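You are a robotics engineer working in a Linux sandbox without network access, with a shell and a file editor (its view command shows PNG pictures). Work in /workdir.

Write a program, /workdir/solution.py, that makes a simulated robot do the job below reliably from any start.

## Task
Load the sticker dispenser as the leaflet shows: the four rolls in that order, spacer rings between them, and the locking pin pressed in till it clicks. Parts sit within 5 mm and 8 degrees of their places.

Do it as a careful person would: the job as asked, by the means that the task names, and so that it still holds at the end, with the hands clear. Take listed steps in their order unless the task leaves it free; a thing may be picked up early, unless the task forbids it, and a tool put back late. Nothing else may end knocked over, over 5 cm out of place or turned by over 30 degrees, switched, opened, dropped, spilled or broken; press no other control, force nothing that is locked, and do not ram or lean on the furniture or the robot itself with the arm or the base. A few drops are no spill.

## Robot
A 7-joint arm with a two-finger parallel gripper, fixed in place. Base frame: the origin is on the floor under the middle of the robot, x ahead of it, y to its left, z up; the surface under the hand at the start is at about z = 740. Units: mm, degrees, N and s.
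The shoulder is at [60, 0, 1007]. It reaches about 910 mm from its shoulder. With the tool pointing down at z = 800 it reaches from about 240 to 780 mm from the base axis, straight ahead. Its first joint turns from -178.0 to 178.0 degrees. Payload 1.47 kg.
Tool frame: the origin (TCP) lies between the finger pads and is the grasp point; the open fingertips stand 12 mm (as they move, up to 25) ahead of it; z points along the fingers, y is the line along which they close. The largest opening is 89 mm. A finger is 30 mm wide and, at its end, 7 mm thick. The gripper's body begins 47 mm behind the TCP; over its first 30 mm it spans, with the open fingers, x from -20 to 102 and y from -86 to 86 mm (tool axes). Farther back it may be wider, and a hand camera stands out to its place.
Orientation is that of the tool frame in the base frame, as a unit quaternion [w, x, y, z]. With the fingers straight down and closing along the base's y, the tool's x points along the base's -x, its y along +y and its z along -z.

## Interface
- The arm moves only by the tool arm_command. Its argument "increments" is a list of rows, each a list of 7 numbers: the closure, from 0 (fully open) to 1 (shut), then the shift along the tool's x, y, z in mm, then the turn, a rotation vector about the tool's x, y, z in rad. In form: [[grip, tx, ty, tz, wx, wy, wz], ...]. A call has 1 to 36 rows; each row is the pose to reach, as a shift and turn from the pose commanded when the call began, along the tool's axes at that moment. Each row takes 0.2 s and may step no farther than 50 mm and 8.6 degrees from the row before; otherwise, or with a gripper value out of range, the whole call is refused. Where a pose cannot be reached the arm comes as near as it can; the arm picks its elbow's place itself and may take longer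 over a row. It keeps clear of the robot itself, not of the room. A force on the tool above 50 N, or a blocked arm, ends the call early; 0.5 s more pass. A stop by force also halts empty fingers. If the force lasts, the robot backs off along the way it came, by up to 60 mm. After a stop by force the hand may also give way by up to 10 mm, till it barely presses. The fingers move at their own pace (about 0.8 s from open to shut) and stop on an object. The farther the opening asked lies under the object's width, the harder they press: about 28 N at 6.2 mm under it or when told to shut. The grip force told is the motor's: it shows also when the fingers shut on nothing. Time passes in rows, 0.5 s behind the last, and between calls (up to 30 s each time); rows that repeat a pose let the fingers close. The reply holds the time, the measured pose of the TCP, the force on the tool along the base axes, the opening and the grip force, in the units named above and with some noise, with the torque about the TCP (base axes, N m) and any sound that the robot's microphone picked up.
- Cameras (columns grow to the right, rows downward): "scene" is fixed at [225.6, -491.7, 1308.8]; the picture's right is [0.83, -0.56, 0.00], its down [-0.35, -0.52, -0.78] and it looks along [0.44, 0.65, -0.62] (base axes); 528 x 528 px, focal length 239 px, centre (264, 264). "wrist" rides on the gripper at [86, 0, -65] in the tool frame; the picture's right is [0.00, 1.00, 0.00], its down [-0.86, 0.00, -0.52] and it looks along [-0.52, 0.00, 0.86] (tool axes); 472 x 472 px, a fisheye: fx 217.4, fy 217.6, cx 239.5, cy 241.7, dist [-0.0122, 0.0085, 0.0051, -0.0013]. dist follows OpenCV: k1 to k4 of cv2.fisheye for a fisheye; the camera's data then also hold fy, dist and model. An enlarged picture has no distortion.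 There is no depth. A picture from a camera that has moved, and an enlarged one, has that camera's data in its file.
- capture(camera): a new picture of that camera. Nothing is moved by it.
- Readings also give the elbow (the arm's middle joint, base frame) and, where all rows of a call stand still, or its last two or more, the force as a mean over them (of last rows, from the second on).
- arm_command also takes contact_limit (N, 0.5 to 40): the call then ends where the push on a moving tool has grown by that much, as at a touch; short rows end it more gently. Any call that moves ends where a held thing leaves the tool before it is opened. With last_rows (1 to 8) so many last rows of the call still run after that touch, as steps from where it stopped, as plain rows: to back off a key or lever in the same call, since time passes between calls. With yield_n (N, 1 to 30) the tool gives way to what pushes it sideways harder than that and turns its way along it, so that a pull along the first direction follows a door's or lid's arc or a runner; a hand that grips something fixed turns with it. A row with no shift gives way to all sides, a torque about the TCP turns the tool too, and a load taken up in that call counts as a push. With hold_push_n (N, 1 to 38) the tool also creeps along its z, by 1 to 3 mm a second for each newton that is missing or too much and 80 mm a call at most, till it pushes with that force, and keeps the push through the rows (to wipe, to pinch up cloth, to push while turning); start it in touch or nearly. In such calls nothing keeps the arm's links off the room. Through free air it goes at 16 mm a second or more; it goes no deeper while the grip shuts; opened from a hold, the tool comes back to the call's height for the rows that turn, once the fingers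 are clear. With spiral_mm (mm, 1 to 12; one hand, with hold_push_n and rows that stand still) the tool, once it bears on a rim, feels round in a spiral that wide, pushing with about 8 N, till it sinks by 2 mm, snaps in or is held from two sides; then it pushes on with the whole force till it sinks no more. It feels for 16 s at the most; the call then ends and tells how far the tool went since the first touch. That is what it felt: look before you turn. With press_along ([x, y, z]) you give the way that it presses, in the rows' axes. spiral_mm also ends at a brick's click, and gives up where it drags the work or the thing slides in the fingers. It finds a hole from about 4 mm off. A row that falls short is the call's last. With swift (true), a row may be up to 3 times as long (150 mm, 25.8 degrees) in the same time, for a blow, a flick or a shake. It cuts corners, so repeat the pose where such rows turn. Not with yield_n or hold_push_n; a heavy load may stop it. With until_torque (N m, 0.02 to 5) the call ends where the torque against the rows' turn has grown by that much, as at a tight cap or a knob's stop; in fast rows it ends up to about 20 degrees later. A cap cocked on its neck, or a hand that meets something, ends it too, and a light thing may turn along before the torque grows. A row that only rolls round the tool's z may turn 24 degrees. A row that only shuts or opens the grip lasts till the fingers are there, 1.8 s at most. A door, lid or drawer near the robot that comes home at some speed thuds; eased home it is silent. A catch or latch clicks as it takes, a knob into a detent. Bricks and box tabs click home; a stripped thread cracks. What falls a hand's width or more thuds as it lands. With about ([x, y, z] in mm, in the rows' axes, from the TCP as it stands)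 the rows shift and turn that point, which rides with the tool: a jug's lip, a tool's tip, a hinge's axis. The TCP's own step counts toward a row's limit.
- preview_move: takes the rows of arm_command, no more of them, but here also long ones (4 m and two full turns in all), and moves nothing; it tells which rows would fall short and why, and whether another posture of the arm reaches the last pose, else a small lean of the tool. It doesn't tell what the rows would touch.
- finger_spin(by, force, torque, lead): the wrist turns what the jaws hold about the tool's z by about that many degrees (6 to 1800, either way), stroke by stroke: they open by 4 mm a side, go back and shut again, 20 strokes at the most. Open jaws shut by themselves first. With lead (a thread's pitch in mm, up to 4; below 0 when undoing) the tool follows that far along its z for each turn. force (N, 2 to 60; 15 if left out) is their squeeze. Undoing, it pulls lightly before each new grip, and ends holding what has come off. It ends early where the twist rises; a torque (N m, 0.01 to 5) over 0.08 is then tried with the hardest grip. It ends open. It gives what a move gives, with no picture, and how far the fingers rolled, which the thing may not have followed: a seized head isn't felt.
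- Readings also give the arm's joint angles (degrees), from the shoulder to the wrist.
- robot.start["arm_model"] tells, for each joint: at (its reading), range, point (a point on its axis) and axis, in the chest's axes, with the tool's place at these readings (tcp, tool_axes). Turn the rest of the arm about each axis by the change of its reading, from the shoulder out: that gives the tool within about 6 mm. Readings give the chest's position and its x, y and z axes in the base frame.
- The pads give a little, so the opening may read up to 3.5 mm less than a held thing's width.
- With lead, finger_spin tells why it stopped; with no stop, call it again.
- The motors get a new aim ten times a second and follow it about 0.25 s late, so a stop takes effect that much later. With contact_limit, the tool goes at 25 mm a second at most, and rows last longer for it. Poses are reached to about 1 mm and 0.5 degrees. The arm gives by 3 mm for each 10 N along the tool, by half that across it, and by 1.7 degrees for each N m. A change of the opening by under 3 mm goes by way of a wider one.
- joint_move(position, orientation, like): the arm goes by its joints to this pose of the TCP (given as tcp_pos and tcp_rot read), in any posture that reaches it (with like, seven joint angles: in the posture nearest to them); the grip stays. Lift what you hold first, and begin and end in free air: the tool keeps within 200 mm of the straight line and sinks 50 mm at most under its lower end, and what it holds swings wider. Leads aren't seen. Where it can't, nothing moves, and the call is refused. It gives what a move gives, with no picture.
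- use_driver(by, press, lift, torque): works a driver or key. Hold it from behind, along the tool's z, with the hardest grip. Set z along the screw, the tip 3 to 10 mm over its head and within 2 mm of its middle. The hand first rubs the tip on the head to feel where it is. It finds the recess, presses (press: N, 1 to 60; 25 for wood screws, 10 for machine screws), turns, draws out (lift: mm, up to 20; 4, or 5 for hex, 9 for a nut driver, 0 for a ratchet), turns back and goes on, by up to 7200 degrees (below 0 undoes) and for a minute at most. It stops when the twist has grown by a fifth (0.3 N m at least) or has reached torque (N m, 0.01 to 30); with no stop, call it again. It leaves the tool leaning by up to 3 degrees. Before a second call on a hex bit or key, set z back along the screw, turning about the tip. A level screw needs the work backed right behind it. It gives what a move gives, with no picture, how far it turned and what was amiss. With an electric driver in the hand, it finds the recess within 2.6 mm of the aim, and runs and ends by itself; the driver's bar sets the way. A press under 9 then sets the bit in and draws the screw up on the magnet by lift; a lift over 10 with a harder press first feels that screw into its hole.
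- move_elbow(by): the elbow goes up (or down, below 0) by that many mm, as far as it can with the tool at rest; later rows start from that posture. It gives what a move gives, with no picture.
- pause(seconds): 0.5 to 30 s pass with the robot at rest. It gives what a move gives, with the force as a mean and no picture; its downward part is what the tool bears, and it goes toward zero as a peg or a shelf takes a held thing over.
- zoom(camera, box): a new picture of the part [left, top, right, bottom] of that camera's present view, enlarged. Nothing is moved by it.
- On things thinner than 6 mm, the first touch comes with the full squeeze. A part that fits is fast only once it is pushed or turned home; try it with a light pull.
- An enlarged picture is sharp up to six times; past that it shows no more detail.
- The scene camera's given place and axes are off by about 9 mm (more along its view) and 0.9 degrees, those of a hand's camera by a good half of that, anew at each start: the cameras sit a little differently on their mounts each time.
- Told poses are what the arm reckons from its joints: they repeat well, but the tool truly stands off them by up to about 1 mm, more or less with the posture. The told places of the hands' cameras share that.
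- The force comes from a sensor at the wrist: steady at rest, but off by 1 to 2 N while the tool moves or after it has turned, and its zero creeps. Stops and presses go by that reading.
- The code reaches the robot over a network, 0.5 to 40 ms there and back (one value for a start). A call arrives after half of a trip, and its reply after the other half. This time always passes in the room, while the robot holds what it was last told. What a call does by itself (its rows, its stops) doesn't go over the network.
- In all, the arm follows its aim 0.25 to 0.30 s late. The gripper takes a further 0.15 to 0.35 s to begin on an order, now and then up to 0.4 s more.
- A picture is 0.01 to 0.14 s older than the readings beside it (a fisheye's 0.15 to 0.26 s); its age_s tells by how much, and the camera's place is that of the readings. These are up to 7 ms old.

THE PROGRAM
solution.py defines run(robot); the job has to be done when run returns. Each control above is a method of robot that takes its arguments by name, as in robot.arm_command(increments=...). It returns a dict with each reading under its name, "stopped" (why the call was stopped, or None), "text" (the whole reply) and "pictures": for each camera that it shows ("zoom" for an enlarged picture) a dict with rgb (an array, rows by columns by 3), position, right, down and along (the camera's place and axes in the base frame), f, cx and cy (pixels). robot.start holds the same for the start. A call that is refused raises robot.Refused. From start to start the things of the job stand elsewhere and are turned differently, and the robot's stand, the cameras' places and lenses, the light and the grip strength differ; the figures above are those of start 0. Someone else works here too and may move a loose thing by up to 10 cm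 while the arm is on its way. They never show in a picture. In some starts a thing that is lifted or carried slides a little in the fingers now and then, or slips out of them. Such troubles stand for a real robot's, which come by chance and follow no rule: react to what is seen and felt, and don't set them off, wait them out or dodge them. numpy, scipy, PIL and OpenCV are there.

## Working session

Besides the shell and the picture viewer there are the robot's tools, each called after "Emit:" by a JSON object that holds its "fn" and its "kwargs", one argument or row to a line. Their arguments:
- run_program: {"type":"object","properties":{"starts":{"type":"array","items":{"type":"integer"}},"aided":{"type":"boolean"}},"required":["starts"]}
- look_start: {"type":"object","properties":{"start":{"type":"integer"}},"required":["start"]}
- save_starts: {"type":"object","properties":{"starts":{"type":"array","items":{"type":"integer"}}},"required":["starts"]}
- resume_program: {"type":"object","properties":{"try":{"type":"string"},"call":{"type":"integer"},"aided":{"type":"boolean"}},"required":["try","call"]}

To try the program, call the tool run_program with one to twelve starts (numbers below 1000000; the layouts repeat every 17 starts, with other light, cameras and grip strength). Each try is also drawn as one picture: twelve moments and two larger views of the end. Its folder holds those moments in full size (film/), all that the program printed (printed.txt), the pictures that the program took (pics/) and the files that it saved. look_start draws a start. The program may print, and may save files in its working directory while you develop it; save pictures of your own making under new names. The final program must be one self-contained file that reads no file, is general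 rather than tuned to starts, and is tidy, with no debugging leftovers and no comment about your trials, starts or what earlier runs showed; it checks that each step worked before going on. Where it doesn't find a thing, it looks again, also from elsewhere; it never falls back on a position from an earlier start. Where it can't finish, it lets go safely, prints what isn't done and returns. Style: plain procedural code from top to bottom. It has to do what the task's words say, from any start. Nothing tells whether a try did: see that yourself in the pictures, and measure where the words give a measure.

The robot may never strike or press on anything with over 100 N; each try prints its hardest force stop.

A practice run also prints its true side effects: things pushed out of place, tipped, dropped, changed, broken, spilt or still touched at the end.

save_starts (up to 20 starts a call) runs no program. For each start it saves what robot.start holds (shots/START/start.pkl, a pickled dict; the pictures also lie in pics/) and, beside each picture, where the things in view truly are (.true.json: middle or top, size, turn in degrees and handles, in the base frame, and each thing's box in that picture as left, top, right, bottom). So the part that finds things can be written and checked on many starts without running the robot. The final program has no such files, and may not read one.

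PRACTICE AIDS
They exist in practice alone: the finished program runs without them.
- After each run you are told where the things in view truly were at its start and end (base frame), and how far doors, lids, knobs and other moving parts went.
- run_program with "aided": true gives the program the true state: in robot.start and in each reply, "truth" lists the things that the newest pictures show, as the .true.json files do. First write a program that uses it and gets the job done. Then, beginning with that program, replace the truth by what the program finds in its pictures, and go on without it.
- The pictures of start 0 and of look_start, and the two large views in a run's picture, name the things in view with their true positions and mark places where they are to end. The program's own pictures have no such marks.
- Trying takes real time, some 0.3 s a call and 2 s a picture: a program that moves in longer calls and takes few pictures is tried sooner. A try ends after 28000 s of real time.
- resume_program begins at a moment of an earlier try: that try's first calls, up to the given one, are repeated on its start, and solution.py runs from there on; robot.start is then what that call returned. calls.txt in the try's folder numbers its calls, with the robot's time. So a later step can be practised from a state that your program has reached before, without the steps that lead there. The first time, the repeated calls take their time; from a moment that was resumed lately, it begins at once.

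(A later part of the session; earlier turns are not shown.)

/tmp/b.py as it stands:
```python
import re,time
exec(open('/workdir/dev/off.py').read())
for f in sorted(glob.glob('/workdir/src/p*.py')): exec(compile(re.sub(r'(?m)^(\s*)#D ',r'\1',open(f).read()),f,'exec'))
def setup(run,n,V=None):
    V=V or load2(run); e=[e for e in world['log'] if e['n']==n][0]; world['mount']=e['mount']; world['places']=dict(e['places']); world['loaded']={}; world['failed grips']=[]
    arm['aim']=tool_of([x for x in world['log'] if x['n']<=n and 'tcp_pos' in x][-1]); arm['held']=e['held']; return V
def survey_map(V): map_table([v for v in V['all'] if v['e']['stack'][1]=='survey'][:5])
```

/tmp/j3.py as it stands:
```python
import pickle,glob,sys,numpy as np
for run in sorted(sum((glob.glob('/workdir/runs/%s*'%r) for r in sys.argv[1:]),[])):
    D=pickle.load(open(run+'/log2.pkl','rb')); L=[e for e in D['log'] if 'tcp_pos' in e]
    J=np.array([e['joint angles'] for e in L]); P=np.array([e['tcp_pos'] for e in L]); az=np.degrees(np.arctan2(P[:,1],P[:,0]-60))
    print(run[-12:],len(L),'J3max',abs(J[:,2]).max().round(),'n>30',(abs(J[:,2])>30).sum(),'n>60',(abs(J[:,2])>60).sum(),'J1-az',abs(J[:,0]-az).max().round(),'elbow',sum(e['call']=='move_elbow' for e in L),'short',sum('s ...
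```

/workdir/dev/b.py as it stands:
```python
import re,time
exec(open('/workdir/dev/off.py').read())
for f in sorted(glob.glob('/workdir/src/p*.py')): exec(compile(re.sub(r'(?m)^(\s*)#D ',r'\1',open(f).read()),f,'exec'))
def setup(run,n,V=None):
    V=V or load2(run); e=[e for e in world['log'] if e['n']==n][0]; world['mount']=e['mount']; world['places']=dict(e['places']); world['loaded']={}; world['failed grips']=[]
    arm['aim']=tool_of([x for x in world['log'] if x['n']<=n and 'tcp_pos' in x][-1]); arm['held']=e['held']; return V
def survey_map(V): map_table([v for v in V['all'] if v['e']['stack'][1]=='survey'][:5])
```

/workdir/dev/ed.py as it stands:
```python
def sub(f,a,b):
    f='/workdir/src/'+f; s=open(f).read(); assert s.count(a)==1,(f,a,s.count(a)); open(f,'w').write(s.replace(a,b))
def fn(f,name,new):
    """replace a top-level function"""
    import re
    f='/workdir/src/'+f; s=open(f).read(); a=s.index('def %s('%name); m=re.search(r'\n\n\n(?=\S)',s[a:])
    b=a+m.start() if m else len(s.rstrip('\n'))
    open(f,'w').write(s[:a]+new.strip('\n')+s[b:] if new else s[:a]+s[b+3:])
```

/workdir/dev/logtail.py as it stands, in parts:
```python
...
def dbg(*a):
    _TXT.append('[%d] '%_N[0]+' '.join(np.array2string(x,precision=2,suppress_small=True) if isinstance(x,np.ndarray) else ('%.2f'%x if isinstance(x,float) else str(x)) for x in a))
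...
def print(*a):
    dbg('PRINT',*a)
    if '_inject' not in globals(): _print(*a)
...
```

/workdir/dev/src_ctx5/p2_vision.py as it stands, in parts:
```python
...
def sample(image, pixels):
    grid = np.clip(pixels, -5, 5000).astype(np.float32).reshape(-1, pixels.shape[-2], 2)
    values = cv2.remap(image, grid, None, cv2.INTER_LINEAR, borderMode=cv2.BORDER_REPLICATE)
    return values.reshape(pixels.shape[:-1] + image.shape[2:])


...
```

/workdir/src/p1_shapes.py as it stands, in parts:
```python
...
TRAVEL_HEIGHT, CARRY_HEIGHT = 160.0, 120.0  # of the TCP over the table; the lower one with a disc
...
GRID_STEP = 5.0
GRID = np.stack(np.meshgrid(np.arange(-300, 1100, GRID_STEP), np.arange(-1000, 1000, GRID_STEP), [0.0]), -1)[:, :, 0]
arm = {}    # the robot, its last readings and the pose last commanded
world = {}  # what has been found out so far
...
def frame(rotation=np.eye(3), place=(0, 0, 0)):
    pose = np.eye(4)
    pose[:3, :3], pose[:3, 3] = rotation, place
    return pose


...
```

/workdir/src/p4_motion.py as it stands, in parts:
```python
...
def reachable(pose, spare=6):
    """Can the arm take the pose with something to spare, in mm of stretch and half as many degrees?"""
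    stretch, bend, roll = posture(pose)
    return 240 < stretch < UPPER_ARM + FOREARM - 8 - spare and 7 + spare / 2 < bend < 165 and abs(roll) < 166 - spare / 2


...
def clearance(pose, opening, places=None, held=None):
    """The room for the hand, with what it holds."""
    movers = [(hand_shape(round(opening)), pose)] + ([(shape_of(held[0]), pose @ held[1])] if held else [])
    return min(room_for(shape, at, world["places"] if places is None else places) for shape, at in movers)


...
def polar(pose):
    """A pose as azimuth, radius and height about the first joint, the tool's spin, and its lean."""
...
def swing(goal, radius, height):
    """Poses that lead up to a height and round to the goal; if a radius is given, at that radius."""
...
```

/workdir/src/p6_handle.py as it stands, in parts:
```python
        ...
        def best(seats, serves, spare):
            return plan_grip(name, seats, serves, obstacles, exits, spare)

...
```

Emit:
{"fn": "run_program", "kwargs": {
  "starts": [37,43,57,59,61,64,65,66],
  "aided": true
}}

```text
start 37: the program ran to its end; ended at 349 s after 161 calls; force stops 0; side effects: none; picture: runs/022_start37/film.png
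truly, at the start (base frame, mm): sticker dispenser middle [566.0, -8.0, 794.0], turned -23.0 degrees; blue sticker roll middle [574.0, -297.0, 775.0], turned 177.0 degrees; spacer ring middle [687.0, 342.0, 777.0], turned -40.0 degrees; red sticker roll middle [581.0, -177.0, 775.0], turned 177.0 degrees; spacer ring middle [652.0, 300.0, 777.0], turned -40.0 degrees; yellow sticker roll middle [571.0, -357.0, 775.0], turned 177.0 degrees; spacer ring middle [617.0, 258.0, 777.0], turned -40.0 degrees; green sticker roll middle [578.0, -237.0, 775.0], turned 177.0 degrees; locking pin middle [551.0, -438.0, 771.0], turned -35.0 degrees
truly, at the end (base frame, mm): sticker dispenser middle [566.0, -8.0, 794.0], turned -23.0 degrees; blue sticker roll middle [647.0, -367.0, 752.0], turned 98.0 degrees; spacer ring middle [678.0, 231.0, 751.0], turned 96.0 degrees; red sticker roll middle [740.0, -126.0, 763.0], turned -145.0 degrees; spacer ring middle [610.0, 86.0, 746.0], turned -35.0 degrees; yellow sticker roll middle [730.0, -273.0, 752.0], turned -172.0 degrees; spacer ring middle [611.0, 246.0, 777.0], turned -40.0 degrees; green sticker roll middle [655.0, -183.0, 752.0], turned -3.0 degrees; locking pin middle [551.0, -438.0, 771.0], turned -35.0 degrees; roll cradle middle [575.0, -287.0, 759.0], turned -94.0 degrees; leaflet middle [853.0, 86.0, 873.0], turned -89.0 degrees

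start 43: the program ran to its end; ended at 347 s after 164 calls; force stops 0; side effects: sd spacer0 on the floor; picture: runs/022_start43/film.png
truly, at the start (base frame, mm): sticker dispenser middle [464.0, -415.0, 794.0], turned -20.0 degrees; blue sticker roll middle [174.0, -681.0, 775.0], turned 128.0 degrees; spacer ring middle [680.0, -266.0, 777.0], turned -46.0 degrees; red sticker roll middle [268.0, -607.0, 775.0], turned 128.0 degrees; spacer ring middle [640.0, -304.0, 777.0], turned -46.0 degrees; yellow sticker roll middle [127.0, -719.0, 775.0], turned 128.0 degrees; spacer ring middle [600.0, -342.0, 777.0], turned -46.0 degrees; green sticker roll middle [221.0, -644.0, 775.0], turned 128.0 degrees; locking pin middle [71.0, -778.0, 771.0], turned -109.0 degrees; roll cradle middle [182.0, -675.0, 759.0], turned -142.0 degrees
truly, at the end (base frame, mm): sticker dispenser middle [464.0, -415.0, 794.0], turned -20.0 degrees; blue sticker roll middle [319.0, -551.0, 767.0], turned -2.0 degrees; red sticker roll middle [470.0, -508.0, 766.0], turned 87.0 degrees; spacer ring middle [640.0, -304.0, 777.0], turned -45.0 degrees; yellow sticker roll middle [338.0, -602.0, 759.0], turned -153.0 degrees; spacer ring middle [562.0, -416.0, 782.0], turned -12.0 degrees; green sticker roll middle [504.0, -487.0, 780.0], turned 71.0 degrees; locking pin middle [71.0, -778.0, 771.0], turned -109.0 degrees; spacer cradle middle [640.0, -304.0, 747.0], turned -136.0 degrees; leaflet middle [650.0, -654.0, 873.0], turned -122.0 degrees

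start 57: the program ran to its end; ended at 354 s after 162 calls; force stops 0; side effects: none; picture: runs/022_start57/film.png
truly, at the start (base frame, mm): sticker dispenser middle [629.0, -216.0, 794.0], turned -151.0 degrees; blue sticker roll middle [391.0, -490.0, 775.0], turned 156.0 degrees; spacer ring middle [784.0, 68.0, 777.0], turned -40.0 degrees; red sticker roll middle [440.0, -380.0, 775.0], turned 156.0 degrees; spacer ring middle [748.0, 25.0, 777.0], turned -40.0 degrees; yellow sticker roll middle [367.0, -545.0, 775.0], turned 156.0 degrees; spacer ring middle [713.0, -17.0, 777.0], turned -40.0 degrees; green sticker roll middle [416.0, -435.0, 775.0], turned 156.0 degrees; locking pin middle [344.0, -597.0, 782.0], turned -114.0 degrees; spacer cradle middle [748.0, 25.0, 747.0], turned -130.0 degrees
truly, at the end (base frame, mm): sticker dispenser middle [629.0, -216.0, 794.0], turned -151.0 degrees; blue sticker roll middle [387.0, -332.0, 752.0], turned 145.0 degrees; spacer ring middle [578.0, -139.0, 769.0], turned -51.0 degrees; red sticker roll middle [465.0, -210.0, 766.0], turned -62.0 degrees; spacer ring middle [549.0, -169.0, 753.0], turned -113.0 degrees; yellow sticker roll middle [413.0, -196.0, 767.0], turned -85.0 degrees; spacer ring middle [631.0, -423.0, 769.0], turned 128.0 degrees; green sticker roll middle [473.0, -331.0, 767.0], turned -91.0 degrees; locking pin middle [344.0, -597.0, 782.0], turned -114.0 degrees; roll cradle middle [395.0, -481.0, 759.0], turned -114.0 degrees; spacer cradle middle [746.0, 27.0, 747.0], turned -130.0 degrees

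start 59: the program ran to its end; ended at 350 s after 160 calls; force stops 0; side effects: sd yellow on the floor; picture: runs/022_start59/film.png
truly, at the start (base frame, mm): sticker dispenser middle [678.0, 203.0, 794.0], turned 27.0 degrees; blue sticker roll middle [747.0, -103.0, 775.0], turned 169.0 degrees; spacer ring middle [624.0, 480.0, 777.0], turned -26.0 degrees; red sticker roll middle [770.0, 14.0, 775.0], turned 169.0 degrees; spacer ring middle [600.0, 430.0, 777.0], turned -26.0 degrees; yellow sticker roll middle [736.0, -162.0, 775.0], turned 169.0 degrees; spacer ring middle [576.0, 381.0, 777.0], turned -26.0 degrees; green sticker roll middle [759.0, -44.0, 775.0], turned 169.0 degrees; locking pin middle [724.0, -218.0, 782.0], turned -101.0 degrees; spacer cradle middle [600.0, 430.0, 747.0], turned -116.0 degrees
truly, at the end (base frame, mm): sticker dispenser middle [678.0, 203.0, 794.0], turned 27.0 degrees; blue sticker roll middle [744.0, -124.0, 766.0], turned 85.0 degrees; spacer ring middle [745.0, 238.0, 782.0], turned 117.0 degrees; red sticker roll middle [763.0, 140.0, 767.0], turned 140.0 degrees; spacer ring middle [711.0, 423.0, 746.0], turned 105.0 degrees; spacer ring middle [723.0, 337.0, 746.0], turned -4.0 degrees; green sticker roll middle [776.0, 44.0, 766.0], turned -124.0 degrees; locking pin middle [724.0, -218.0, 782.0], turned -101.0 degrees; roll cradle middle [749.0, -93.0, 759.0], turned -101.0 degrees; leaflet middle [970.0, 125.0, 873.0], turned -101.0 degrees

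start 61: the program ran to its end; ended at 362 s after 161 calls; force stops 0; side effects: none; picture: runs/022_start61/film.png
truly, at the start (base frame, mm): sticker dispenser middle [407.0, -355.0, 794.0], turned -108.0 degrees; blue sticker roll middle [219.0, -606.0, 775.0], turned 123.0 degrees; spacer ring middle [682.0, -218.0, 777.0], turned -13.0 degrees; red sticker roll middle [319.0, -541.0, 775.0], turned 123.0 degrees; spacer ring middle [670.0, -271.0, 777.0], turned -13.0 degrees; yellow sticker roll middle [168.0, -639.0, 775.0], turned 123.0 degrees; spacer ring middle [657.0, -325.0, 777.0], turned -13.0 degrees; green sticker roll middle [269.0, -573.0, 775.0], turned 123.0 degrees; locking pin middle [149.0, -672.0, 758.0], turned -167.0 degrees; spacer cradle middle [670.0, -271.0, 747.0], turned -103.0 degrees
truly, at the end (base frame, mm): sticker dispenser middle [407.0, -355.0, 794.0], turned -108.0 degrees; blue sticker roll middle [115.0, -393.0, 752.0], turned 52.0 degrees; spacer ring middle [687.0, -201.0, 777.0], turned 33.0 degrees; red sticker roll middle [172.0, -385.0, 752.0], turned 19.0 degrees; spacer ring middle [530.0, -444.0, 746.0], turned -172.0 degrees; yellow sticker roll middle [158.0, -306.0, 752.0], turned -53.0 degrees; spacer ring middle [579.0, -479.0, 769.0], turned 110.0 degrees; green sticker roll middle [224.0, -313.0, 752.0], turned -138.0 degrees; locking pin middle [150.0, -672.0, 758.0], turned -167.0 degrees; roll cradle middle [227.0, -601.0, 759.0], turned -147.0 degrees; leaflet middle [529.0, -666.0, 873.0], turned -142.0 degrees

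start 64: the program ran to its end; ended at 340 s after 161 calls; force stops 0; side effects: sd red on the floor; picture: runs/022_start64/film.png
truly, at the start (base frame, mm): sticker dispenser middle [623.0, 78.0, 794.0], turned -146.0 degrees; blue sticker roll middle [641.0, -231.0, 775.0], turned -164.0 degrees; spacer ring middle [512.0, 409.0, 777.0], turned -15.0 degrees; red sticker roll middle [607.0, -116.0, 775.0], turned -164.0 degrees; spacer ring middle [498.0, 356.0, 777.0], turned -15.0 degrees; yellow sticker roll middle [658.0, -289.0, 775.0], turned -164.0 degrees; spacer ring middle [484.0, 303.0, 777.0], turned -15.0 degrees; green sticker roll middle [624.0, -173.0, 775.0], turned -164.0 degrees; locking pin middle [674.0, -343.0, 782.0], turned -74.0 degrees; roll cradle middle [638.0, -222.0, 759.0], turned -74.0 degrees
truly, at the end (base frame, mm): sticker dispenser middle [623.0, 78.0, 794.0], turned -146.0 degrees; blue sticker roll middle [446.0, -170.0, 752.0], turned 130.0 degrees; spacer ring middle [453.0, 135.0, 769.0], turned 147.0 degrees; spacer ring middle [451.0, 190.0, 769.0], turned 159.0 degrees; yellow sticker roll middle [471.0, -121.0, 752.0], turned 114.0 degrees; spacer ring middle [575.0, 202.0, 746.0], turned -107.0 degrees; green sticker roll middle [443.0, 8.0, 767.0], turned -73.0 degrees; locking pin middle [676.0, -343.0, 782.0], turned -74.0 degrees; roll cradle middle [640.0, -221.0, 759.0], turned -74.0 degrees; spacer cradle middle [499.0, 356.0, 747.0], turned -105.0 degrees

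start 65: the program ran to its end; ended at 383 s after 170 calls; force stops 0; side effects: none; picture: runs/022_start65/film.png
truly, at the start (base frame, mm): sticker dispenser middle [441.0, -497.0, 794.0], turned -79.0 degrees; blue sticker roll middle [152.0, -672.0, 775.0], turned 144.0 degrees; spacer ring middle [688.0, -321.0, 777.0], turned -62.0 degrees; red sticker roll middle [223.0, -576.0, 775.0], turned 144.0 degrees; spacer ring middle [640.0, -347.0, 777.0], turned -62.0 degrees; yellow sticker roll middle [117.0, -721.0, 775.0], turned 144.0 degrees; spacer ring middle [591.0, -373.0, 777.0], turned -62.0 degrees; green sticker roll middle [188.0, -624.0, 775.0], turned 144.0 degrees; locking pin middle [105.0, -768.0, 782.0], turned -108.0 degrees; spacer cradle middle [640.0, -347.0, 747.0], turned -152.0 degrees
truly, at the end (base frame, mm): sticker dispenser middle [441.0, -497.0, 794.0], turned -79.0 degrees; blue sticker roll middle [371.0, -605.0, 766.0], turned -122.0 degrees; spacer ring middle [586.0, -541.0, 768.0], turned -10.0 degrees; red sticker roll middle [411.0, -561.0, 779.0], turned 40.0 degrees; spacer ring middle [582.0, -414.0, 755.0], turned -111.0 degrees; yellow sticker roll middle [617.0, -509.0, 767.0], turned -143.0 degrees; spacer ring middle [677.0, -468.0, 746.0], turned 178.0 degrees; green sticker roll middle [188.0, -622.0, 776.0], turned -24.0 degrees; locking pin middle [106.0, -768.0, 782.0], turned -109.0 degrees; roll cradle middle [158.0, -664.0, 759.0], turned -126.0 degrees; leaflet middle [600.0, -725.0, 873.0], turned -126.0 degrees

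start 66: the program ran to its end; ended at 341 s after 159 calls; force stops 0; side effects: sd spacer0 on the floor; picture: runs/022_start66/film.png
truly, at the start (base frame, mm): sticker dispenser middle [628.0, 51.0, 794.0], turned 18.0 degrees; blue sticker roll middle [609.0, -221.0, 775.0], turned -174.0 degrees; spacer ring middle [612.0, 413.0, 777.0], turned -34.0 degrees; red sticker roll middle [597.0, -101.0, 775.0], turned -174.0 degrees; spacer ring middle [581.0, 368.0, 777.0], turned -34.0 degrees; yellow sticker roll middle [615.0, -280.0, 775.0], turned -174.0 degrees; spacer ring middle [550.0, 322.0, 777.0], turned -34.0 degrees; green sticker roll middle [603.0, -161.0, 775.0], turned -174.0 degrees; locking pin middle [603.0, -362.0, 752.0], turned -145.0 degrees
truly, at the end (base frame, mm): sticker dispenser middle [628.0, 51.0, 794.0], turned 18.0 degrees; blue sticker roll middle [608.0, -220.0, 775.0], turned 6.0 degrees; spacer ring middle [-316.0, 112.0, 29.0], turned 29.0 degrees; red sticker roll middle [695.0, 93.0, 780.0], turned -60.0 degrees; spacer ring middle [581.0, 116.0, 769.0], turned -115.0 degrees; yellow sticker roll middle [693.0, -184.0, 767.0], turned -17.0 degrees; spacer ring middle [616.0, 232.0, 769.0], turned 72.0 degrees; green sticker roll middle [704.0, -94.0, 767.0], turned -19.0 degrees; locking pin middle [603.0, -362.0, 752.0], turned -145.0 degrees; roll cradle middle [607.0, -211.0, 759.0], turned -84.0 degrees; leaflet middle [931.0, 138.0, 873.0], turned -101.0 degrees
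```

```bash
cd /workdir; for r in runs/022*; do echo $r; grep -E "RESULT|carry|NO GOOD" $r/mylog.txt | sed -E 's/^\[[0-9]+\] //' | cut -c1-130 | paste -sd' ' | sed 's/ carry/\ncarry/g' | sed 's/RESULT//'; done
```

```text
runs/022_start37
carry 120.00 1 48 20.61  blue 0 5/36 [ 644. -308.  861.] [(647, -367, 752, 180)] [59]
carry 120.00 1 16 10.10  ring 1 0 0/18 [613. 206. 861.] [(610, 247, 777, 90)] [41]
carry 120.00 1 49 20.57  red 0 21/36 [ 705. -137.  864.] [(740, -126, 763, 153)] [36]
carry 120.00 1 16 9.84  ring 2 0 12/18 [650. -25. 868.] [(610, 86, 746, 0)] [118]
carry 120.00 5 46 23.11  yellow 0 16/36 [ 670. -252.  863.] [(730, -273, 752, 180)] [63]
carry 120.00 1 16 9.46  ring 3 0 1/18 [694. 250. 862.] [(678, 231, 751, 171)] [24]
carry 120.00 1 49 18.04  green 0 23/36 [ 700. -162.  865.] [(655, -183, 752, 0)] [50]
runs/022_start43
carry 120.00 1 17 12.12  blue 0 12/19 [ 516. -478.  869.] [(319, -551, 767, 90)] [210]
carry 120.00 8 41 41.00  ring 1 0 24/36 [ 563. -412.  866.] [(562, -416, 782, 90)] [4]
carry 120.00 1 12 7.50  red 0 7/14 [ 505. -481.  867.] [(470, -508, 766, 90)] [43] RESULT ring 2 0  [ 632. -311.  830.] the part 'ring 2' has slipped out of the fingers 
carry 120.00 3 20 15.15  yellow 0 8/22 [ 342. -597.  868.] [(338, -602, 759, 16)] [6]
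carry 120.00 8 41 41.00  ring 3 0 1/36 [ 665. -288.  861.] [(1804, 1450, 6, 180)] [2077]
carry 120.00 1 15 10.31  green 0 12/17 [ 544. -444.  869.] [(504, -487, 780, 90)] [58]
runs/022_start57
carry 120.00 1 32 7.44  blue 0 14/34 [ 371. -274.  864.] [(385, -331, 752, 180)] [58]
carry 120.00 1 21 6.68  ring 1 0 18/23 [ 552. -255.  868.] [(631, -423, 769, 90)] [185]
carry 120.00 1 30 7.16  red 0 25/32 [ 503. -230.  868.] [(463, -206, 767, 90)] [46]
carry 120.00 1 21 8.48  ring 2 0 16/23 [ 505. -232.  869.] [(549, -169, 753, 14)] [76]
carry 120.00 1 33 7.51  yellow 0 23/35 [ 417. -211.  868.] [(413, -200, 767, 90)] [11]
carry 120.00 2 23 8.97  ring 3 0 12/25 [ 496. -110.  865.] [(578, -139, 769, 90)] [87]
carry 120.00 1 31 7.35  green 0 19/33 [ 412. -219.  867.] [(473, -331, 767, 90)] [127]
runs/022_start59
 blue 0  [ 747. -101.  823.] the part 'blue' has slipped out of the fingers 
carry 120.00 1 9 7.58  ring 1 0 1/11 [654. 341. 863.] [(722, 338, 746, 0)] [68]
carry 120.00 1 9 7.25  red 0 4/11 [764. 187. 873.] [(763, 140, 767, 90)] [46]
carry 120.00 1 10 7.86  ring 2 0 1/12 [665. 377. 864.] [(711, 423, 746, 0)] [65]
carry 120.00 1 16 14.17  yellow 0 6/18 [773.  52. 870.] [(406, 1085, 27, 90)] [1096]
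carry 120.00 1 11 8.04  ring 3 0 9/13 [754. 242. 869.] [(745, 238, 782, 90)] [10]
carry 120.00 1 11 9.32  green 0 1/13 [768.  42. 865.] [(776, 44, 766, 0)] [7]
runs/022_start61
carry 120.00 1 46 8.62  blue 0 9/36 [ 169. -365.  860.] [(115, -393, 752, 180)] [60]
carry 120.00 1 29 11.76  ring 1 0 12/31 [ 543. -450.  866.] [(564, -454, 769, 90)] [21]
carry 120.00 1 45 9.08  red 0 7/36 [ 229. -341.  860.] [(172, -385, 752, 180)] [72]
carry 120.00 1 29 14.17  ring 2 0 19/31 [ 482. -506.  868.] [(530, -444, 746, 180), (579, -479, 769, 90)] [78, 100]
carry 120.00 1 46 8.51  yellow 0 13/36 [ 161. -366.  862.] [(158, -306, 752, 0)] [60]
carry 120.00 1 29 16.05  ring 3 0 1/31 [ 668. -256.  862.] [(687, -201, 777, 90)] [58]
carry 120.00 1 45 8.48  green 0 11/36 [ 210. -349.  862.] [(224, -313, 752, 0)] [39]
runs/022_start64
carry 120.00 1 29 7.96  blue 0 9/31 [ 422. -118.  861.] [(446, -170, 752, 180)] [57]
carry 120.00 1 11 7.23  ring 1 0 6/13 [538.  82. 867.] [(575, 202, 746, 0)] [125]
carry 120.00 1 26 7.15  red 0 2/28 [491. -87. 860.] [(-85, -2262, 26, 90)] [2249]
carry 120.00 2 19 8.27  ring 2 0 7/21 [404. 161. 863.] [(451, 190, 769, 90)] [54]
carry 120.00 1 30 8.09  yellow 0 15/32 [432. -78. 864.] [(471, -121, 752, 180)] [57]
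carry 120.00 2 22 9.60  ring 3 0 12/24 [428.  96. 866.] [(453, 135, 769, 90)] [46]
carry 120.00 1 27 7.44  green 0 19/29 [440.  15. 869.] [(443, 8, 767, 90)] [7]
runs/022_start65
carry 120.00 1 19 13.04  blue 0 12/21 [ 387. -613.  866.] [(375, -600, 767, 90)] [18]
carry 160.00 13 15 13.63  ring 1 0 13/17 [ 456. -581.  869.] [(453, -574, 782, 90)] [7]
carry 120.00 9 31 25.09  red 0 25/33 [ 434. -583.  871.] [(418, -555, 780, 90)] [32]
carry 120.00 1 11 9.32  ring 2 0 5/13 [ 518. -520.  866.] [(582, -414, 755, 19)] [123]
carry 120.00 2 20 13.28  yellow 0 17/22 [ 454. -581.  872.] [(617, -509, 766, 90)] [177]
carry 160.00 13 17 14.91  ring 3 0 12/19 [ 455. -581.  900.] [(586, -541, 768, 90)] [136]
carry 120.00 7 31 23.79  green 0 2/33 [ 225. -621.  862.] [(188, -622, 776, 94)] [36]
runs/022_start66
carry 120.00 1 12 10.09  blue 0 0/14 [ 636. -168.  862.] [(608, -220, 775, 90)] [59]
carry 120.00 3 31 19.51  ring 1 0 10/33 [622. 232. 864.] [(616, 232, 769, 90)] [5]
carry 120.00 1 15 9.14  red 0 13/17 [708.  78. 868.] [(695, 93, 780, 90)] [19]
carry 120.00 2 31 18.36  ring 2 0 10/33 [645. 256. 864.] [(650, 264, 769, 90)] [9]
carry 120.00 1 18 11.50  yellow 0 7/20 [ 707. -130.  864.] [(693, -184, 767, 90)] [56]
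carry 120.00 2 31 17.49  ring 3 0 11/33 [672. 268. 864.] [(-316, 112, 29, 90), (581, 116, 769, 90)] [1000, 177]
carry 120.00 1 15 8.46  green 0 7/17 [718. -52. 864.] [(704, -94, 767, 90)] [44]
```

```bash
cd /workdir; cat > /tmp/e3.py <<'E'
exec(open('/workdir/dev/ed.py').read())
fn('p4_motion.py','plan_travel','''
def plan_travel(goal):
    """The plainest swing to the goal that is in reach and keeps clear of things, or failing that the best.

    A disc is carried low and over bare table, as far as that can be done.
    """
    ends, rated = np.array([polar(arm["aim"])[1], polar(goal)[1]]), []
    radii = [None] + sorted(range(380, 740, 35), key=lambda radius: np.sum((ends - radius) ** 2))
    heights = [TRAVEL_HEIGHT, TRAVEL_HEIGHT + 35]
    ways = (swing(goal, radius, height) for height in heights for radius in radii)
    if arm["held"] and arm["held"][0] != "pin":
        ways = sorted((swing(goal, radius, height) for height in [CARRY_HEIGHT] + heights for radius in radii), key=risk_of)
    for way in ways:
        gaps = [clearance(pose, arm["opening"], held=arm["held"]) for pose in [arm["aim"]] + way]
        beyond = sum(not reachable(pose, 0) for pose in way[:-1])
        rated.append((min(gaps) - min(20, gaps[0], gaps[-1]) - 3 * beyond, way))
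        if rated[-1][0] > -1:
            break
    #D if arm["held"] or len(rated) > 1: dbg('carry' if rated[-1][0] > -1 else 'NO GOOD WAY', len(rated), len(way), int(max(p[2, 3] for p in way) - 740), float(max(e[0] for e in rated)))
    return max(rated, key=lambda entry: entry[0])[1]
''')
fn('p4_motion.py','clutter_under','''
def risk_of(way):
    """How badly a disc could fall on this way: worse from high up, and worse on to things than on to bare table."""
    places = np.array([pose[:3, 3] for pose in way])
    clutter = np.clip(1.5 - sample(world["room"], (places - GRID[0, 0])[:, :2] / GRID_STEP) / 40, 0, 1)
    return np.sum((clutter + 0.3) * (places[:, 2] - world["table"] - 40))
''')
E
python3 /tmp/e3.py; dev/build.sh log; python3 - <<'E'
exec(open('/tmp/b.py').read())
V=setup('019_start48',30); survey_map(V)
w=[frame(place=(500,y,860)) for y in range(-600,300,60)]
print(risk_of(w), sample(world["room"], (np.array([p[:3,3] for p in w]) - GRID[0, 0])[:, :2] / GRID_STEP))
E
```

```text
1762 solution.py
1138.7419748306274 [  0.     0.     4.78  14.32  30.09  73.24 123.24 146.48 102.7   61.62  20.54   0.     0.     0.     0.  ]
```

Emit:
{"fn": "run_program", "kwargs": {
  "starts": [68,69,70,71,72,74,75,81,83,84],
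  "aided": true
}}

```text
start 68: the program ran to its end; ended at 664 s after 341 calls; force stops 0; side effects: none; picture: runs/023_start68/film.png
truly, at the start (base frame, mm): sticker dispenser middle [555.0, 69.0, 794.0], turned -112.0 degrees; blue sticker roll middle [442.0, -248.0, 775.0], turned -179.0 degrees; spacer ring middle [559.0, 405.0, 777.0], turned 27.0 degrees; red sticker roll middle [441.0, -128.0, 775.0], turned -179.0 degrees; spacer ring middle [584.0, 356.0, 777.0], turned 27.0 degrees; yellow sticker roll middle [443.0, -308.0, 775.0], turned -179.0 degrees; spacer ring middle [609.0, 307.0, 777.0], turned 27.0 degrees; green sticker roll middle [442.0, -188.0, 775.0], turned -179.0 degrees; locking pin middle [443.0, -365.0, 782.0], turned -89.0 degrees; spacer cradle middle [584.0, 356.0, 747.0], turned -63.0 degrees
truly, at the end (base frame, mm): sticker dispenser middle [555.0, 69.0, 794.0], turned -112.0 degrees; blue sticker roll middle [589.0, 153.0, 814.0], turned -22.0 degrees; spacer ring middle [554.0, 67.0, 814.0], turned 158.0 degrees; red sticker roll middle [575.0, 118.0, 814.0], turned 158.0 degrees; spacer ring middle [568.0, 101.0, 814.0], turned 158.0 degrees; yellow sticker roll middle [561.0, 84.0, 814.0], turned -22.0 degrees; spacer ring middle [582.0, 135.0, 814.0], turned 158.0 degrees; green sticker roll middle [547.0, 49.0, 814.0], turned 158.0 degrees; locking pin middle [540.0, 31.0, 831.0], turned -122.0 degrees; leaflet middle [843.0, 135.0, 873.0], turned -82.0 degrees; roll cradle middle [453.0, -238.0, 759.0], turned -85.0 degrees; spacer cradle middle [582.0, 355.0, 747.0], turned -64.0 degrees
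Trying again: the part 'green' has slipped out of the fingers
Done: blue, ring 1, red, ring 2, yellow, ring 3, green and the pin are in place.

start 69: the program ran to its end; ended at 710 s after 344 calls; force stops 0; side effects: none; picture: runs/023_start69/film.png
truly, at the start (base frame, mm): sticker dispenser middle [502.0, -436.0, 794.0], turned -146.0 degrees; blue sticker roll middle [153.0, -535.0, 775.0], turned 144.0 degrees; spacer ring middle [522.0, -185.0, 777.0], turned -59.0 degrees; red sticker roll middle [224.0, -438.0, 775.0], turned 144.0 degrees; spacer ring middle [475.0, -213.0, 777.0], turned -59.0 degrees; yellow sticker roll middle [118.0, -583.0, 775.0], turned 144.0 degrees; spacer ring middle [427.0, -241.0, 777.0], turned -59.0 degrees; green sticker roll middle [189.0, -486.0, 775.0], turned 144.0 degrees; locking pin middle [80.0, -602.0, 758.0], turned -77.0 degrees; roll cradle middle [159.0, -526.0, 759.0], turned -126.0 degrees
truly, at the end (base frame, mm): sticker dispenser middle [502.0, -436.0, 794.0], turned -146.0 degrees; blue sticker roll middle [576.0, -386.0, 814.0], turned -56.0 degrees; spacer ring middle [499.0, -438.0, 814.0], turned -56.0 degrees; red sticker roll middle [545.0, -407.0, 814.0], turned -56.0 degrees; spacer ring middle [530.0, -417.0, 814.0], turned -56.0 degrees; yellow sticker roll middle [515.0, -428.0, 814.0], turned 125.0 degrees; spacer ring middle [560.0, -396.0, 814.0], turned -56.0 degrees; green sticker roll middle [484.0, -449.0, 814.0], turned 125.0 degrees; locking pin middle [467.0, -460.0, 831.0], turned 62.0 degrees; leaflet middle [696.0, -599.0, 873.0], turned -152.0 degrees; spacer cradle middle [476.0, -215.0, 747.0], turned -150.0 degrees; roll cradle middle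 [160.0, -538.0, 759.0], turned -124.0 degrees
Trying again: the part 'pin' has slipped out of the fingers
Done: blue, ring 1, red, ring 2, yellow, ring 3, green and the pin are in place.

start 70: the program ran to its end; ended at 566 s after 301 calls; force stops 0; side effects: none; picture: runs/023_start70/film.png
truly, at the start (base frame, mm): sticker dispenser middle [521.0, 153.0, 794.0], turned 175.0 degrees; blue sticker roll middle [525.0, -197.0, 775.0], turned -162.0 degrees; spacer ring middle [416.0, 393.0, 777.0], turned 1.0 degrees; red sticker roll middle [487.0, -83.0, 775.0], turned -162.0 degrees; spacer ring middle [417.0, 338.0, 777.0], turned 1.0 degrees; yellow sticker roll middle [543.0, -254.0, 775.0], turned -162.0 degrees; spacer ring middle [418.0, 283.0, 777.0], turned 1.0 degrees; green sticker roll middle [506.0, -140.0, 775.0], turned -162.0 degrees; locking pin middle [561.0, -308.0, 782.0], turned -72.0 degrees; spacer cradle middle [417.0, 338.0, 747.0], turned -89.0 degrees; roll cradle middle [521.0, -188.0, 759.0], turned -72.0 degrees
truly, at the end (base frame, mm): sticker dispenser middle [521.0, 153.0, 794.0], turned 175.0 degrees; blue sticker roll middle [610.0, 145.0, 814.0], turned 85.0 degrees; spacer ring middle [518.0, 153.0, 814.0], turned -95.0 degrees; red sticker roll middle [573.0, 148.0, 814.0], turned 85.0 degrees; spacer ring middle [555.0, 150.0, 814.0], turned -95.0 degrees; yellow sticker roll middle [537.0, 151.0, 814.0], turned -95.0 degrees; spacer ring middle [592.0, 146.0, 814.0], turned 85.0 degrees; green sticker roll middle [499.0, 155.0, 814.0], turned 90.0 degrees; locking pin middle [480.0, 156.0, 831.0], turned 127.0 degrees; spacer cradle middle [418.0, 338.0, 747.0], turned -89.0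 degrees; leaflet middle [862.0, 155.0, 873.0], turned -94.0 degrees; roll cradle middle [522.0, -187.0, 759.0], turned -72.0 degrees
Done: blue, ring 1, red, ring 2, yellow, ring 3, green and the pin are in place.

start 71: the program ran to its end; ended at 565 s after 289 calls; force stops 0; side effects: none; picture: runs/023_start71/film.png
truly, at the start (base frame, mm): sticker dispenser middle [566.0, -8.0, 794.0], turned -23.0 degrees; blue sticker roll middle [574.0, -296.0, 775.0], turned 177.0 degrees; spacer ring middle [687.0, 343.0, 777.0], turned -40.0 degrees; red sticker roll middle [581.0, -177.0, 775.0], turned 177.0 degrees; spacer ring middle [652.0, 300.0, 777.0], turned -40.0 degrees; yellow sticker roll middle [571.0, -356.0, 775.0], turned 177.0 degrees; spacer ring middle [617.0, 258.0, 777.0], turned -40.0 degrees; green sticker roll middle [578.0, -237.0, 775.0], turned 177.0 degrees; locking pin middle [552.0, -437.0, 771.0], turned -35.0 degrees; spacer cradle middle [652.0, 300.0, 747.0], turned -130.0 degrees
truly, at the end (base frame, mm): sticker dispenser middle [566.0, -8.0, 794.0], turned -23.0 degrees; blue sticker roll middle [484.0, 26.0, 814.0], turned -113.0 degrees; spacer ring middle [569.0, -9.0, 814.0], turned 67.0 degrees; red sticker roll middle [518.0, 12.0, 814.0], turned -113.0 degrees; spacer ring middle [535.0, 5.0, 814.0], turned 67.0 degrees; yellow sticker roll middle [552.0, -2.0, 814.0], turned 67.0 degrees; spacer ring middle [501.0, 19.0, 814.0], turned -113.0 degrees; green sticker roll middle [586.0, -16.0, 814.0], turned -113.0 degrees; locking pin middle [605.0, -24.0, 831.0], turned 63.0 degrees; leaflet middle [852.0, 87.0, 873.0], turned -89.0 degrees; roll cradle middle [576.0, -287.0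, 759.0], turned -94.0 degrees; spacer cradle middle [652.0, 300.0, 747.0], turned -130.0 degrees
Done: blue, ring 1, red, ring 2, yellow, ring 3, green and the pin are in place.

start 72: the program ran to its end; ended at 556 s after 285 calls; force stops 0; side effects: none; picture: runs/023_start72/film.png
truly, at the start (base frame, mm): sticker dispenser middle [563.0, 183.0, 794.0], turned 164.0 degrees; blue sticker roll middle [632.0, -198.0, 775.0], turned -173.0 degrees; spacer ring middle [571.0, 451.0, 777.0], turned -3.0 degrees; red sticker roll middle [617.0, -79.0, 775.0], turned -173.0 degrees; spacer ring middle [568.0, 396.0, 777.0], turned -3.0 degrees; yellow sticker roll middle [640.0, -258.0, 775.0], turned -173.0 degrees; spacer ring middle [565.0, 341.0, 777.0], turned -3.0 degrees; green sticker roll middle [625.0, -139.0, 775.0], turned -173.0 degrees; locking pin middle [646.0, -315.0, 782.0], turned -83.0 degrees; spacer cradle middle [568.0, 396.0, 747.0], turned -93.0 degrees
truly, at the end (base frame, mm): sticker dispenser middle [563.0, 183.0, 794.0], turned 164.0 degrees; blue sticker roll middle [649.0, 159.0, 814.0], turned 74.0 degrees; spacer ring middle [561.0, 184.0, 814.0], turned -106.0 degrees; red sticker roll middle [614.0, 169.0, 814.0], turned -106.0 degrees; spacer ring middle [596.0, 174.0, 814.0], turned 74.0 degrees; yellow sticker roll middle [578.0, 179.0, 814.0], turned 74.0 degrees; spacer ring middle [632.0, 164.0, 814.0], turned -106.0 degrees; green sticker roll middle [543.0, 189.0, 814.0], turned -106.0 degrees; locking pin middle [523.0, 195.0, 831.0], turned 69.0 degrees; spacer cradle middle [569.0, 396.0, 747.0], turned -94.0 degrees; leaflet middle [862.0, 118.0, 873.0], turned -79.0 degrees
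Done: blue, ring 1, red, ring 2, yellow, ring 3, green and the pin are in place.

start 74: the program ran to its end; ended at 615 s after 329 calls; force stops 0; side effects: none; picture: runs/023_start74/film.png
truly, at the start (base frame, mm): sticker dispenser middle [629.0, -216.0, 794.0], turned -151.0 degrees; blue sticker roll middle [391.0, -490.0, 775.0], turned 156.0 degrees; spacer ring middle [784.0, 68.0, 777.0], turned -40.0 degrees; red sticker roll middle [440.0, -380.0, 775.0], turned 156.0 degrees; spacer ring middle [748.0, 25.0, 777.0], turned -40.0 degrees; yellow sticker roll middle [367.0, -545.0, 775.0], turned 156.0 degrees; spacer ring middle [713.0, -17.0, 777.0], turned -40.0 degrees; green sticker roll middle [416.0, -435.0, 775.0], turned 156.0 degrees; locking pin middle [344.0, -597.0, 782.0], turned -114.0 degrees; spacer cradle middle [748.0, 25.0, 747.0], turned -130.0 degrees
truly, at the end (base frame, mm): sticker dispenser middle [629.0, -216.0, 794.0], turned -151.0 degrees; blue sticker roll middle [708.0, -173.0, 814.0], turned 119.0 degrees; spacer ring middle [626.0, -217.0, 814.0], turned -61.0 degrees; red sticker roll middle [675.0, -191.0, 814.0], turned 119.0 degrees; spacer ring middle [659.0, -200.0, 814.0], turned 119.0 degrees; yellow sticker roll middle [643.0, -208.0, 814.0], turned 119.0 degrees; spacer ring middle [692.0, -182.0, 814.0], turned 119.0 degrees; green sticker roll middle [610.0, -226.0, 814.0], turned -61.0 degrees; locking pin middle [592.0, -236.0, 831.0], turned 155.0 degrees; leaflet middle [826.0, -445.0, 873.0], turned -145.0 degrees; spacer cradle middle [749.0, 25.0, 747.0], turned -130.0 degrees; roll cradle middle [396.0, -481.0, 759.0], turned -114.0 degrees
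Done: blue, ring 1, red, ring 2, yellow, ring 3, green and the pin are in place.

start 75: the program ran to its end; ended at 988 s after 486 calls; force stops 0; side effects: none; picture: runs/023_start75/film.png
truly, at the start (base frame, mm): sticker dispenser middle [647.0, 129.0, 794.0], turned -111.0 degrees; blue sticker roll middle [538.0, -185.0, 775.0], turned -162.0 degrees; spacer ring middle [631.0, 455.0, 777.0], turned -28.0 degrees; red sticker roll middle [500.0, -71.0, 775.0], turned -162.0 degrees; spacer ring middle [605.0, 407.0, 777.0], turned -28.0 degrees; yellow sticker roll middle [557.0, -242.0, 775.0], turned -162.0 degrees; spacer ring middle [579.0, 358.0, 777.0], turned -28.0 degrees; green sticker roll middle [519.0, -128.0, 775.0], turned -162.0 degrees; roll cradle middle [535.0, -176.0, 759.0], turned -72.0 degrees
truly, at the end (base frame, mm): sticker dispenser middle [647.0, 130.0, 794.0], turned -111.0 degrees; blue sticker roll middle [679.0, 213.0, 814.0], turned -21.0 degrees; spacer ring middle [646.0, 127.0, 814.0], turned 159.0 degrees; red sticker roll middle [666.0, 179.0, 814.0], turned -21.0 degrees; spacer ring middle [659.0, 161.0, 814.0], turned -21.0 degrees; yellow sticker roll middle [652.0, 144.0, 814.0], turned -21.0 degrees; spacer ring middle [672.0, 196.0, 814.0], turned 159.0 degrees; green sticker roll middle [639.0, 108.0, 814.0], turned -21.0 degrees; locking pin middle [632.0, 90.0, 831.0], turned -169.0 degrees; leaflet middle [921.0, 208.0, 873.0], turned -97.0 degrees; roll cradle middle [534.0, -178.0, 759.0], turned -72.0 degrees; spacer cradle middle [604.0, 407.0, 747.0], turned -118.0 degrees
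Trying again: the part 'ring 2' has slipped out of the fingers
Trying again: the part 'green' has slipped out of the fingers
Trying again: the part 'green' has slipped out of the fingers
Trying again: the part 'green' has slipped out of the fingers
Done: blue, ring 1, red, ring 2, yellow, ring 3, green and the pin are in place.

start 81: the program ran to its end; ended at 618 s after 319 calls; force stops 0; side effects: none; picture: runs/023_start81/film.png
truly, at the start (base frame, mm): sticker dispenser middle [623.0, 78.0, 794.0], turned -146.0 degrees; blue sticker roll middle [641.0, -231.0, 775.0], turned -164.0 degrees; spacer ring middle [512.0, 409.0, 777.0], turned -15.0 degrees; red sticker roll middle [607.0, -116.0, 775.0], turned -164.0 degrees; spacer ring middle [498.0, 356.0, 777.0], turned -15.0 degrees; yellow sticker roll middle [658.0, -289.0, 775.0], turned -164.0 degrees; spacer ring middle [484.0, 303.0, 777.0], turned -15.0 degrees; green sticker roll middle [624.0, -174.0, 775.0], turned -164.0 degrees; roll cradle middle [638.0, -222.0, 759.0], turned -74.0 degrees
truly, at the end (base frame, mm): sticker dispenser middle [623.0, 78.0, 794.0], turned -146.0 degrees; blue sticker roll middle [697.0, 128.0, 814.0], turned 124.0 degrees; spacer ring middle [621.0, 76.0, 814.0], turned 124.0 degrees; red sticker roll middle [667.0, 107.0, 814.0], turned 124.0 degrees; spacer ring middle [651.0, 97.0, 814.0], turned 124.0 degrees; yellow sticker roll middle [636.0, 87.0, 814.0], turned 124.0 degrees; spacer ring middle [682.0, 118.0, 814.0], turned 124.0 degrees; green sticker roll middle [605.0, 66.0, 814.0], turned 124.0 degrees; locking pin middle [589.0, 54.0, 831.0], turned -124.0 degrees; leaflet middle [901.0, 127.0, 873.0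], turned -89.0 degrees; roll cradle middle [638.0, -222.0, 759.0], turned -74.0 degrees; spacer cradle middle [500.0, 355.0, 747.0], turned -105.0 degrees
Trying again: the part 'ring 2' has slipped out of the fingers
Done: blue, ring 1, red, ring 2, yellow, ring 3, green and the pin are in place.

start 83: the program ran to its end; ended at 793 s after 391 calls; force stops 0; side effects: none; picture: runs/023_start83/film.png
truly, at the start (base frame, mm): sticker dispenser middle [628.0, 51.0, 794.0], turned 18.0 degrees; blue sticker roll middle [609.0, -220.0, 775.0], turned -174.0 degrees; spacer ring middle [611.0, 414.0, 777.0], turned -34.0 degrees; red sticker roll middle [597.0, -101.0, 775.0], turned -174.0 degrees; spacer ring middle [581.0, 368.0, 777.0], turned -34.0 degrees; yellow sticker roll middle [615.0, -280.0, 775.0], turned -174.0 degrees; spacer ring middle [550.0, 322.0, 777.0], turned -34.0 degrees; green sticker roll middle [603.0, -161.0, 775.0], turned -174.0 degrees; locking pin middle [603.0, -362.0, 752.0], turned -145.0 degrees; roll cradle middle [607.0, -210.0, 759.0], turned -84.0 degrees
truly, at the end (base frame, mm): sticker dispenser middle [628.0, 51.0, 794.0], turned 18.0 degrees; blue sticker roll middle [543.0, 23.0, 814.0], turned 108.0 degrees; spacer ring middle [631.0, 52.0, 814.0], turned -72.0 degrees; red sticker roll middle [578.0, 35.0, 814.0], turned 108.0 degrees; spacer ring middle [595.0, 40.0, 814.0], turned -72.0 degrees; yellow sticker roll middle [613.0, 46.0, 814.0], turned 108.0 degrees; spacer ring middle [560.0, 28.0, 814.0], turned 108.0 degrees; green sticker roll middle [648.0, 58.0, 814.0], turned -71.0 degrees; locking pin middle [668.0, 64.0, 831.0], turned 47.0 degrees; leaflet middle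 [930.0, 139.0, 873.0], turned -101.0 degrees; roll cradle middle [609.0, -209.0, 759.0], turned -84.0 degrees; spacer cradle middle [581.0, 367.0, 747.0], turned -124.0 degrees
Trying again: the part 'blue' has slipped out of the fingers
Trying again: the part 'ring 3' has slipped out of the fingers
Trying again: the part 'green' has slipped out of the fingers
Done: blue, ring 1, red, ring 2, yellow, ring 3, green and the pin are in place.

start 84: the program ran to its end; ended at 647 s after 362 calls; force stops 0; side effects: none; picture: runs/023_start84/film.png
truly, at the start (base frame, mm): sticker dispenser middle [568.0, -407.0, 794.0], turned -174.0 degrees; blue sticker roll middle [253.0, -546.0, 775.0], turned 146.0 degrees; spacer ring middle [721.0, -134.0, 777.0], turned -62.0 degrees; red sticker roll middle [320.0, -446.0, 775.0], turned 146.0 degrees; spacer ring middle [672.0, -160.0, 777.0], turned -62.0 degrees; yellow sticker roll middle [219.0, -595.0, 775.0], turned 146.0 degrees; spacer ring middle [624.0, -186.0, 777.0], turned -62.0 degrees; green sticker roll middle [286.0, -496.0, 775.0], turned 146.0 degrees; locking pin middle [187.0, -642.0, 782.0], turned -124.0 degrees; spacer cradle middle [672.0, -160.0, 747.0], turned -152.0 degrees; roll cradle middle [258.0, -537.0, 759.0], turned -124.0 degrees
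truly, at the end (base frame, mm): sticker dispenser middle [568.0, -407.0, 794.0], turned -174.0 degrees; blue sticker roll middle [657.0, -398.0, 814.0], turned -84.0 degrees; spacer ring middle [565.0, -408.0, 814.0], turned 96.0 degrees; red sticker roll middle [620.0, -402.0, 814.0], turned -84.0 degrees; spacer ring middle [602.0, -404.0, 814.0], turned 96.0 degrees; yellow sticker roll middle [583.0, -406.0, 814.0], turned 96.0 degrees; spacer ring middle [639.0, -400.0, 814.0], turned 96.0 degrees; green sticker roll middle [547.0, -409.0, 814.0], turned -84.0 degrees; locking pin middle [526.0, -411.0, 831.0], turned 142.0 degrees; leaflet middle [801.0, -544.0, 873.0], turned -128.0 degrees; spacer cradle middle [672.0, -159.0, 747.0], turned -152.0 degrees; roll cradle middle [257.0, -538.0, 759.0], turned -124.0 degrees
Trying again: the pin does not go into its hole
Done: blue, ring 1, red, ring 2, yellow, ring 3, green and the pin are in place.
```

```bash
cd /workdir; cat dev/rep.py; for r in runs/023*; do echo "$r $(tail -n1 $r/mylog.txt) nogood $(grep -c 'NO GOOD' $r/mylog.txt)"; done; python3 /tmp/j3.py 023
```

```text
import sys,re,pickle,numpy as np
run=sys.argv[1]; want=sys.argv[2:] 
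D=pickle.load(open(f'/workdir/runs/{run}/log2.pkl','rb')); L={e['n']:e for e in D['log']}
def truth(n,key):
    y=[]
    for k in range(n,n+14):
        e=L.get(k)
        y=[(*[int(c) for c in t['centre']],t.get('tilt')) for t in (e and e.get('truth') or []) if key in t['name'] and 'cradle' not in t['name']]
        if y and (key!='ring' or len(y)==3): break
    return [t for t in y if not (key=='ring' and (t[2] in (776,777,813,814) and t[3]==90))]
last=None; out=[]
for l in open(f'/workdir/runs/{run}/mylog.txt'):
    m=re.match(r'\[(\d+)\] (.*)',l.rstrip())
    if not m: continue
    n,t=int(m[1]),m[2]; tag=L.get(n+1,L.get(n,{})).get('tag','') if not t.startswith(('END','LOST')) else L[n]['tag']
    if want and tag not in want: continue
    t=re.sub(r'(\d\.\d\d)\d+',r'\1',re.sub(r'\s+',' ',t)); key=(tag or 'ring').split()[0]
    if t.startswith('DROP'): out.append(f"\n{n} {t[:11]} {L[n+1]['stack'][2:4]} {[int(c) for c in L[n+1]['tcp_pos']]}")
    elif t.startswith('grip'):
        m=re.match(r'grip .*? (\d+) \[(.*?)\] \[(.*?)\] \S+ (\d+) (\S+) (\d+) (\S+) \[(.*)\]',t); a=[float(x) for x in m[2].split()]
        out.append(f"{n} grip#{m[1]}(a{np.degrees(np.arctan2(a[2],a[0])):.0f} y{a[1]:.1f} lean{float(m[7]):.0f}{'' if m[8].split()==['0.','0.','55.'] else ' exit'})")
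    elif t.startswith(('PRINT','LOST')):
        t=re.sub(r"the part '.*?'",'it',t.replace('PRINT Trying again: ','!')).replace(' has slipped out of the fingers',' slipped')
        if 'slipped' in t: t+=f"@{L[n]['stack'][3]}->{truth(n+1,key)}"
        out.append(f'{n} {t[:130]}')
    elif t.startswith('arm_command set_opening<let_go<lay_down') and 'w 88' in t: out.append(f'{n} laid{truth(n,key)}')
    elif t.startswith('END'): out.append(t)
res=[]
for o in out:
    k=o.split(' ',1)[1]
    if res and res[-1][0].split(' ',1)[1]==k: res[-1][1]+=1
    else: res.append([o,1])
print('; '.join(o+(f' x{c}' if c>1 else '') for o,c in res))
runs/023_start68 cpu 62.5 nogood 0
runs/023_start69 cpu 73.6 nogood 0
runs/023_start70 cpu 52.9 nogood 0
runs/023_start71 cpu 55.2 nogood 0
runs/023_start72 cpu 53.0 nogood 0
runs/023_start74 cpu 51.7 nogood 0
runs/023_start75 cpu 109.3 nogood 0
runs/023_start81 cpu 70.3 nogood 0
runs/023_start83 cpu 99.8 nogood 0
runs/023_start84 cpu 54.2 nogood 0
/023_start68 239 J3max 51.0 n>30 62 n>60 0 J1-az 49.0 elbow 16 short 0 minelbow z 1169.1
/023_start69 239 J3max 62.0 n>30 29 n>60 1 J1-az 52.0 elbow 21 short 0 minelbow z 1137.8
/023_start70 211 J3max 80.0 n>30 64 n>60 14 J1-az 92.0 elbow 17 short 0 minelbow z 1206.8
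/023_start71 199 J3max 57.0 n>30 48 n>60 0 J1-az 44.0 elbow 14 short 0 minelbow z 1126.0
/023_start72 195 J3max 55.0 n>30 22 n>60 0 J1-az 51.0 elbow 15 short 0 minelbow z 1132.0
/023_start74 239 J3max 55.0 n>30 13 n>60 0 J1-az 47.0 elbow 11 short 0 minelbow z 1118.8
/023_start75 345 J3max 58.0 n>30 38 n>60 0 J1-az 46.0 elbow 16 short 0 minelbow z 1101.9
/023_start81 220 J3max 55.0 n>30 20 n>60 0 J1-az 50.0 elbow 12 short 0 minelbow z 1125.2
/023_start83 269 J3max 45.0 n>30 20 n>60 0 J1-az 45.0 elbow 11 short 0 minelbow z 1089.1
/023_start84 268 J3max 59.0 n>30 12 n>60 0 J1-az 41.0 elbow 11 short 0 minelbow z 1124.8
```

```bash
cd /workdir; grep -h "\] dispenser" runs/023*/mylog.txt | awk '{print $3}' | sort -n | head -20 | paste -sd' '; grep "NO GOOD" runs/023*/mylog.txt | cut -c1-120 | head -20; grep -n "PRINT" runs/023_start84/mylog.txt runs/023_start68/mylog.txt
```

```text
0.5871094 0.6601862 0.66940486 0.6808981 0.6912751 0.6966044 0.6981653 0.7005863 0.7152751 0.7212001 0.7314982 0.7436165 0.7489994 0.75317156 0.7589171 0.76072747 0.7620286 0.7709379 0.7816605 0.7846348
runs/023_start84/mylog.txt:494:[333] PRINT Trying again: the pin does not go into its hole
runs/023_start84/mylog.txt:534:[359] PRINT Done: blue, ring 1, red, ring 2, yellow, ring 3, green and the pin are in place.
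runs/023_start68/mylog.txt:339:[226] PRINT Trying again: the part 'green' has slipped out of the fingers
runs/023_start68/mylog.txt:498:[338] PRINT Done: blue, ring 1, red, ring 2, yellow, ring 3, green and the pin are in place.
```

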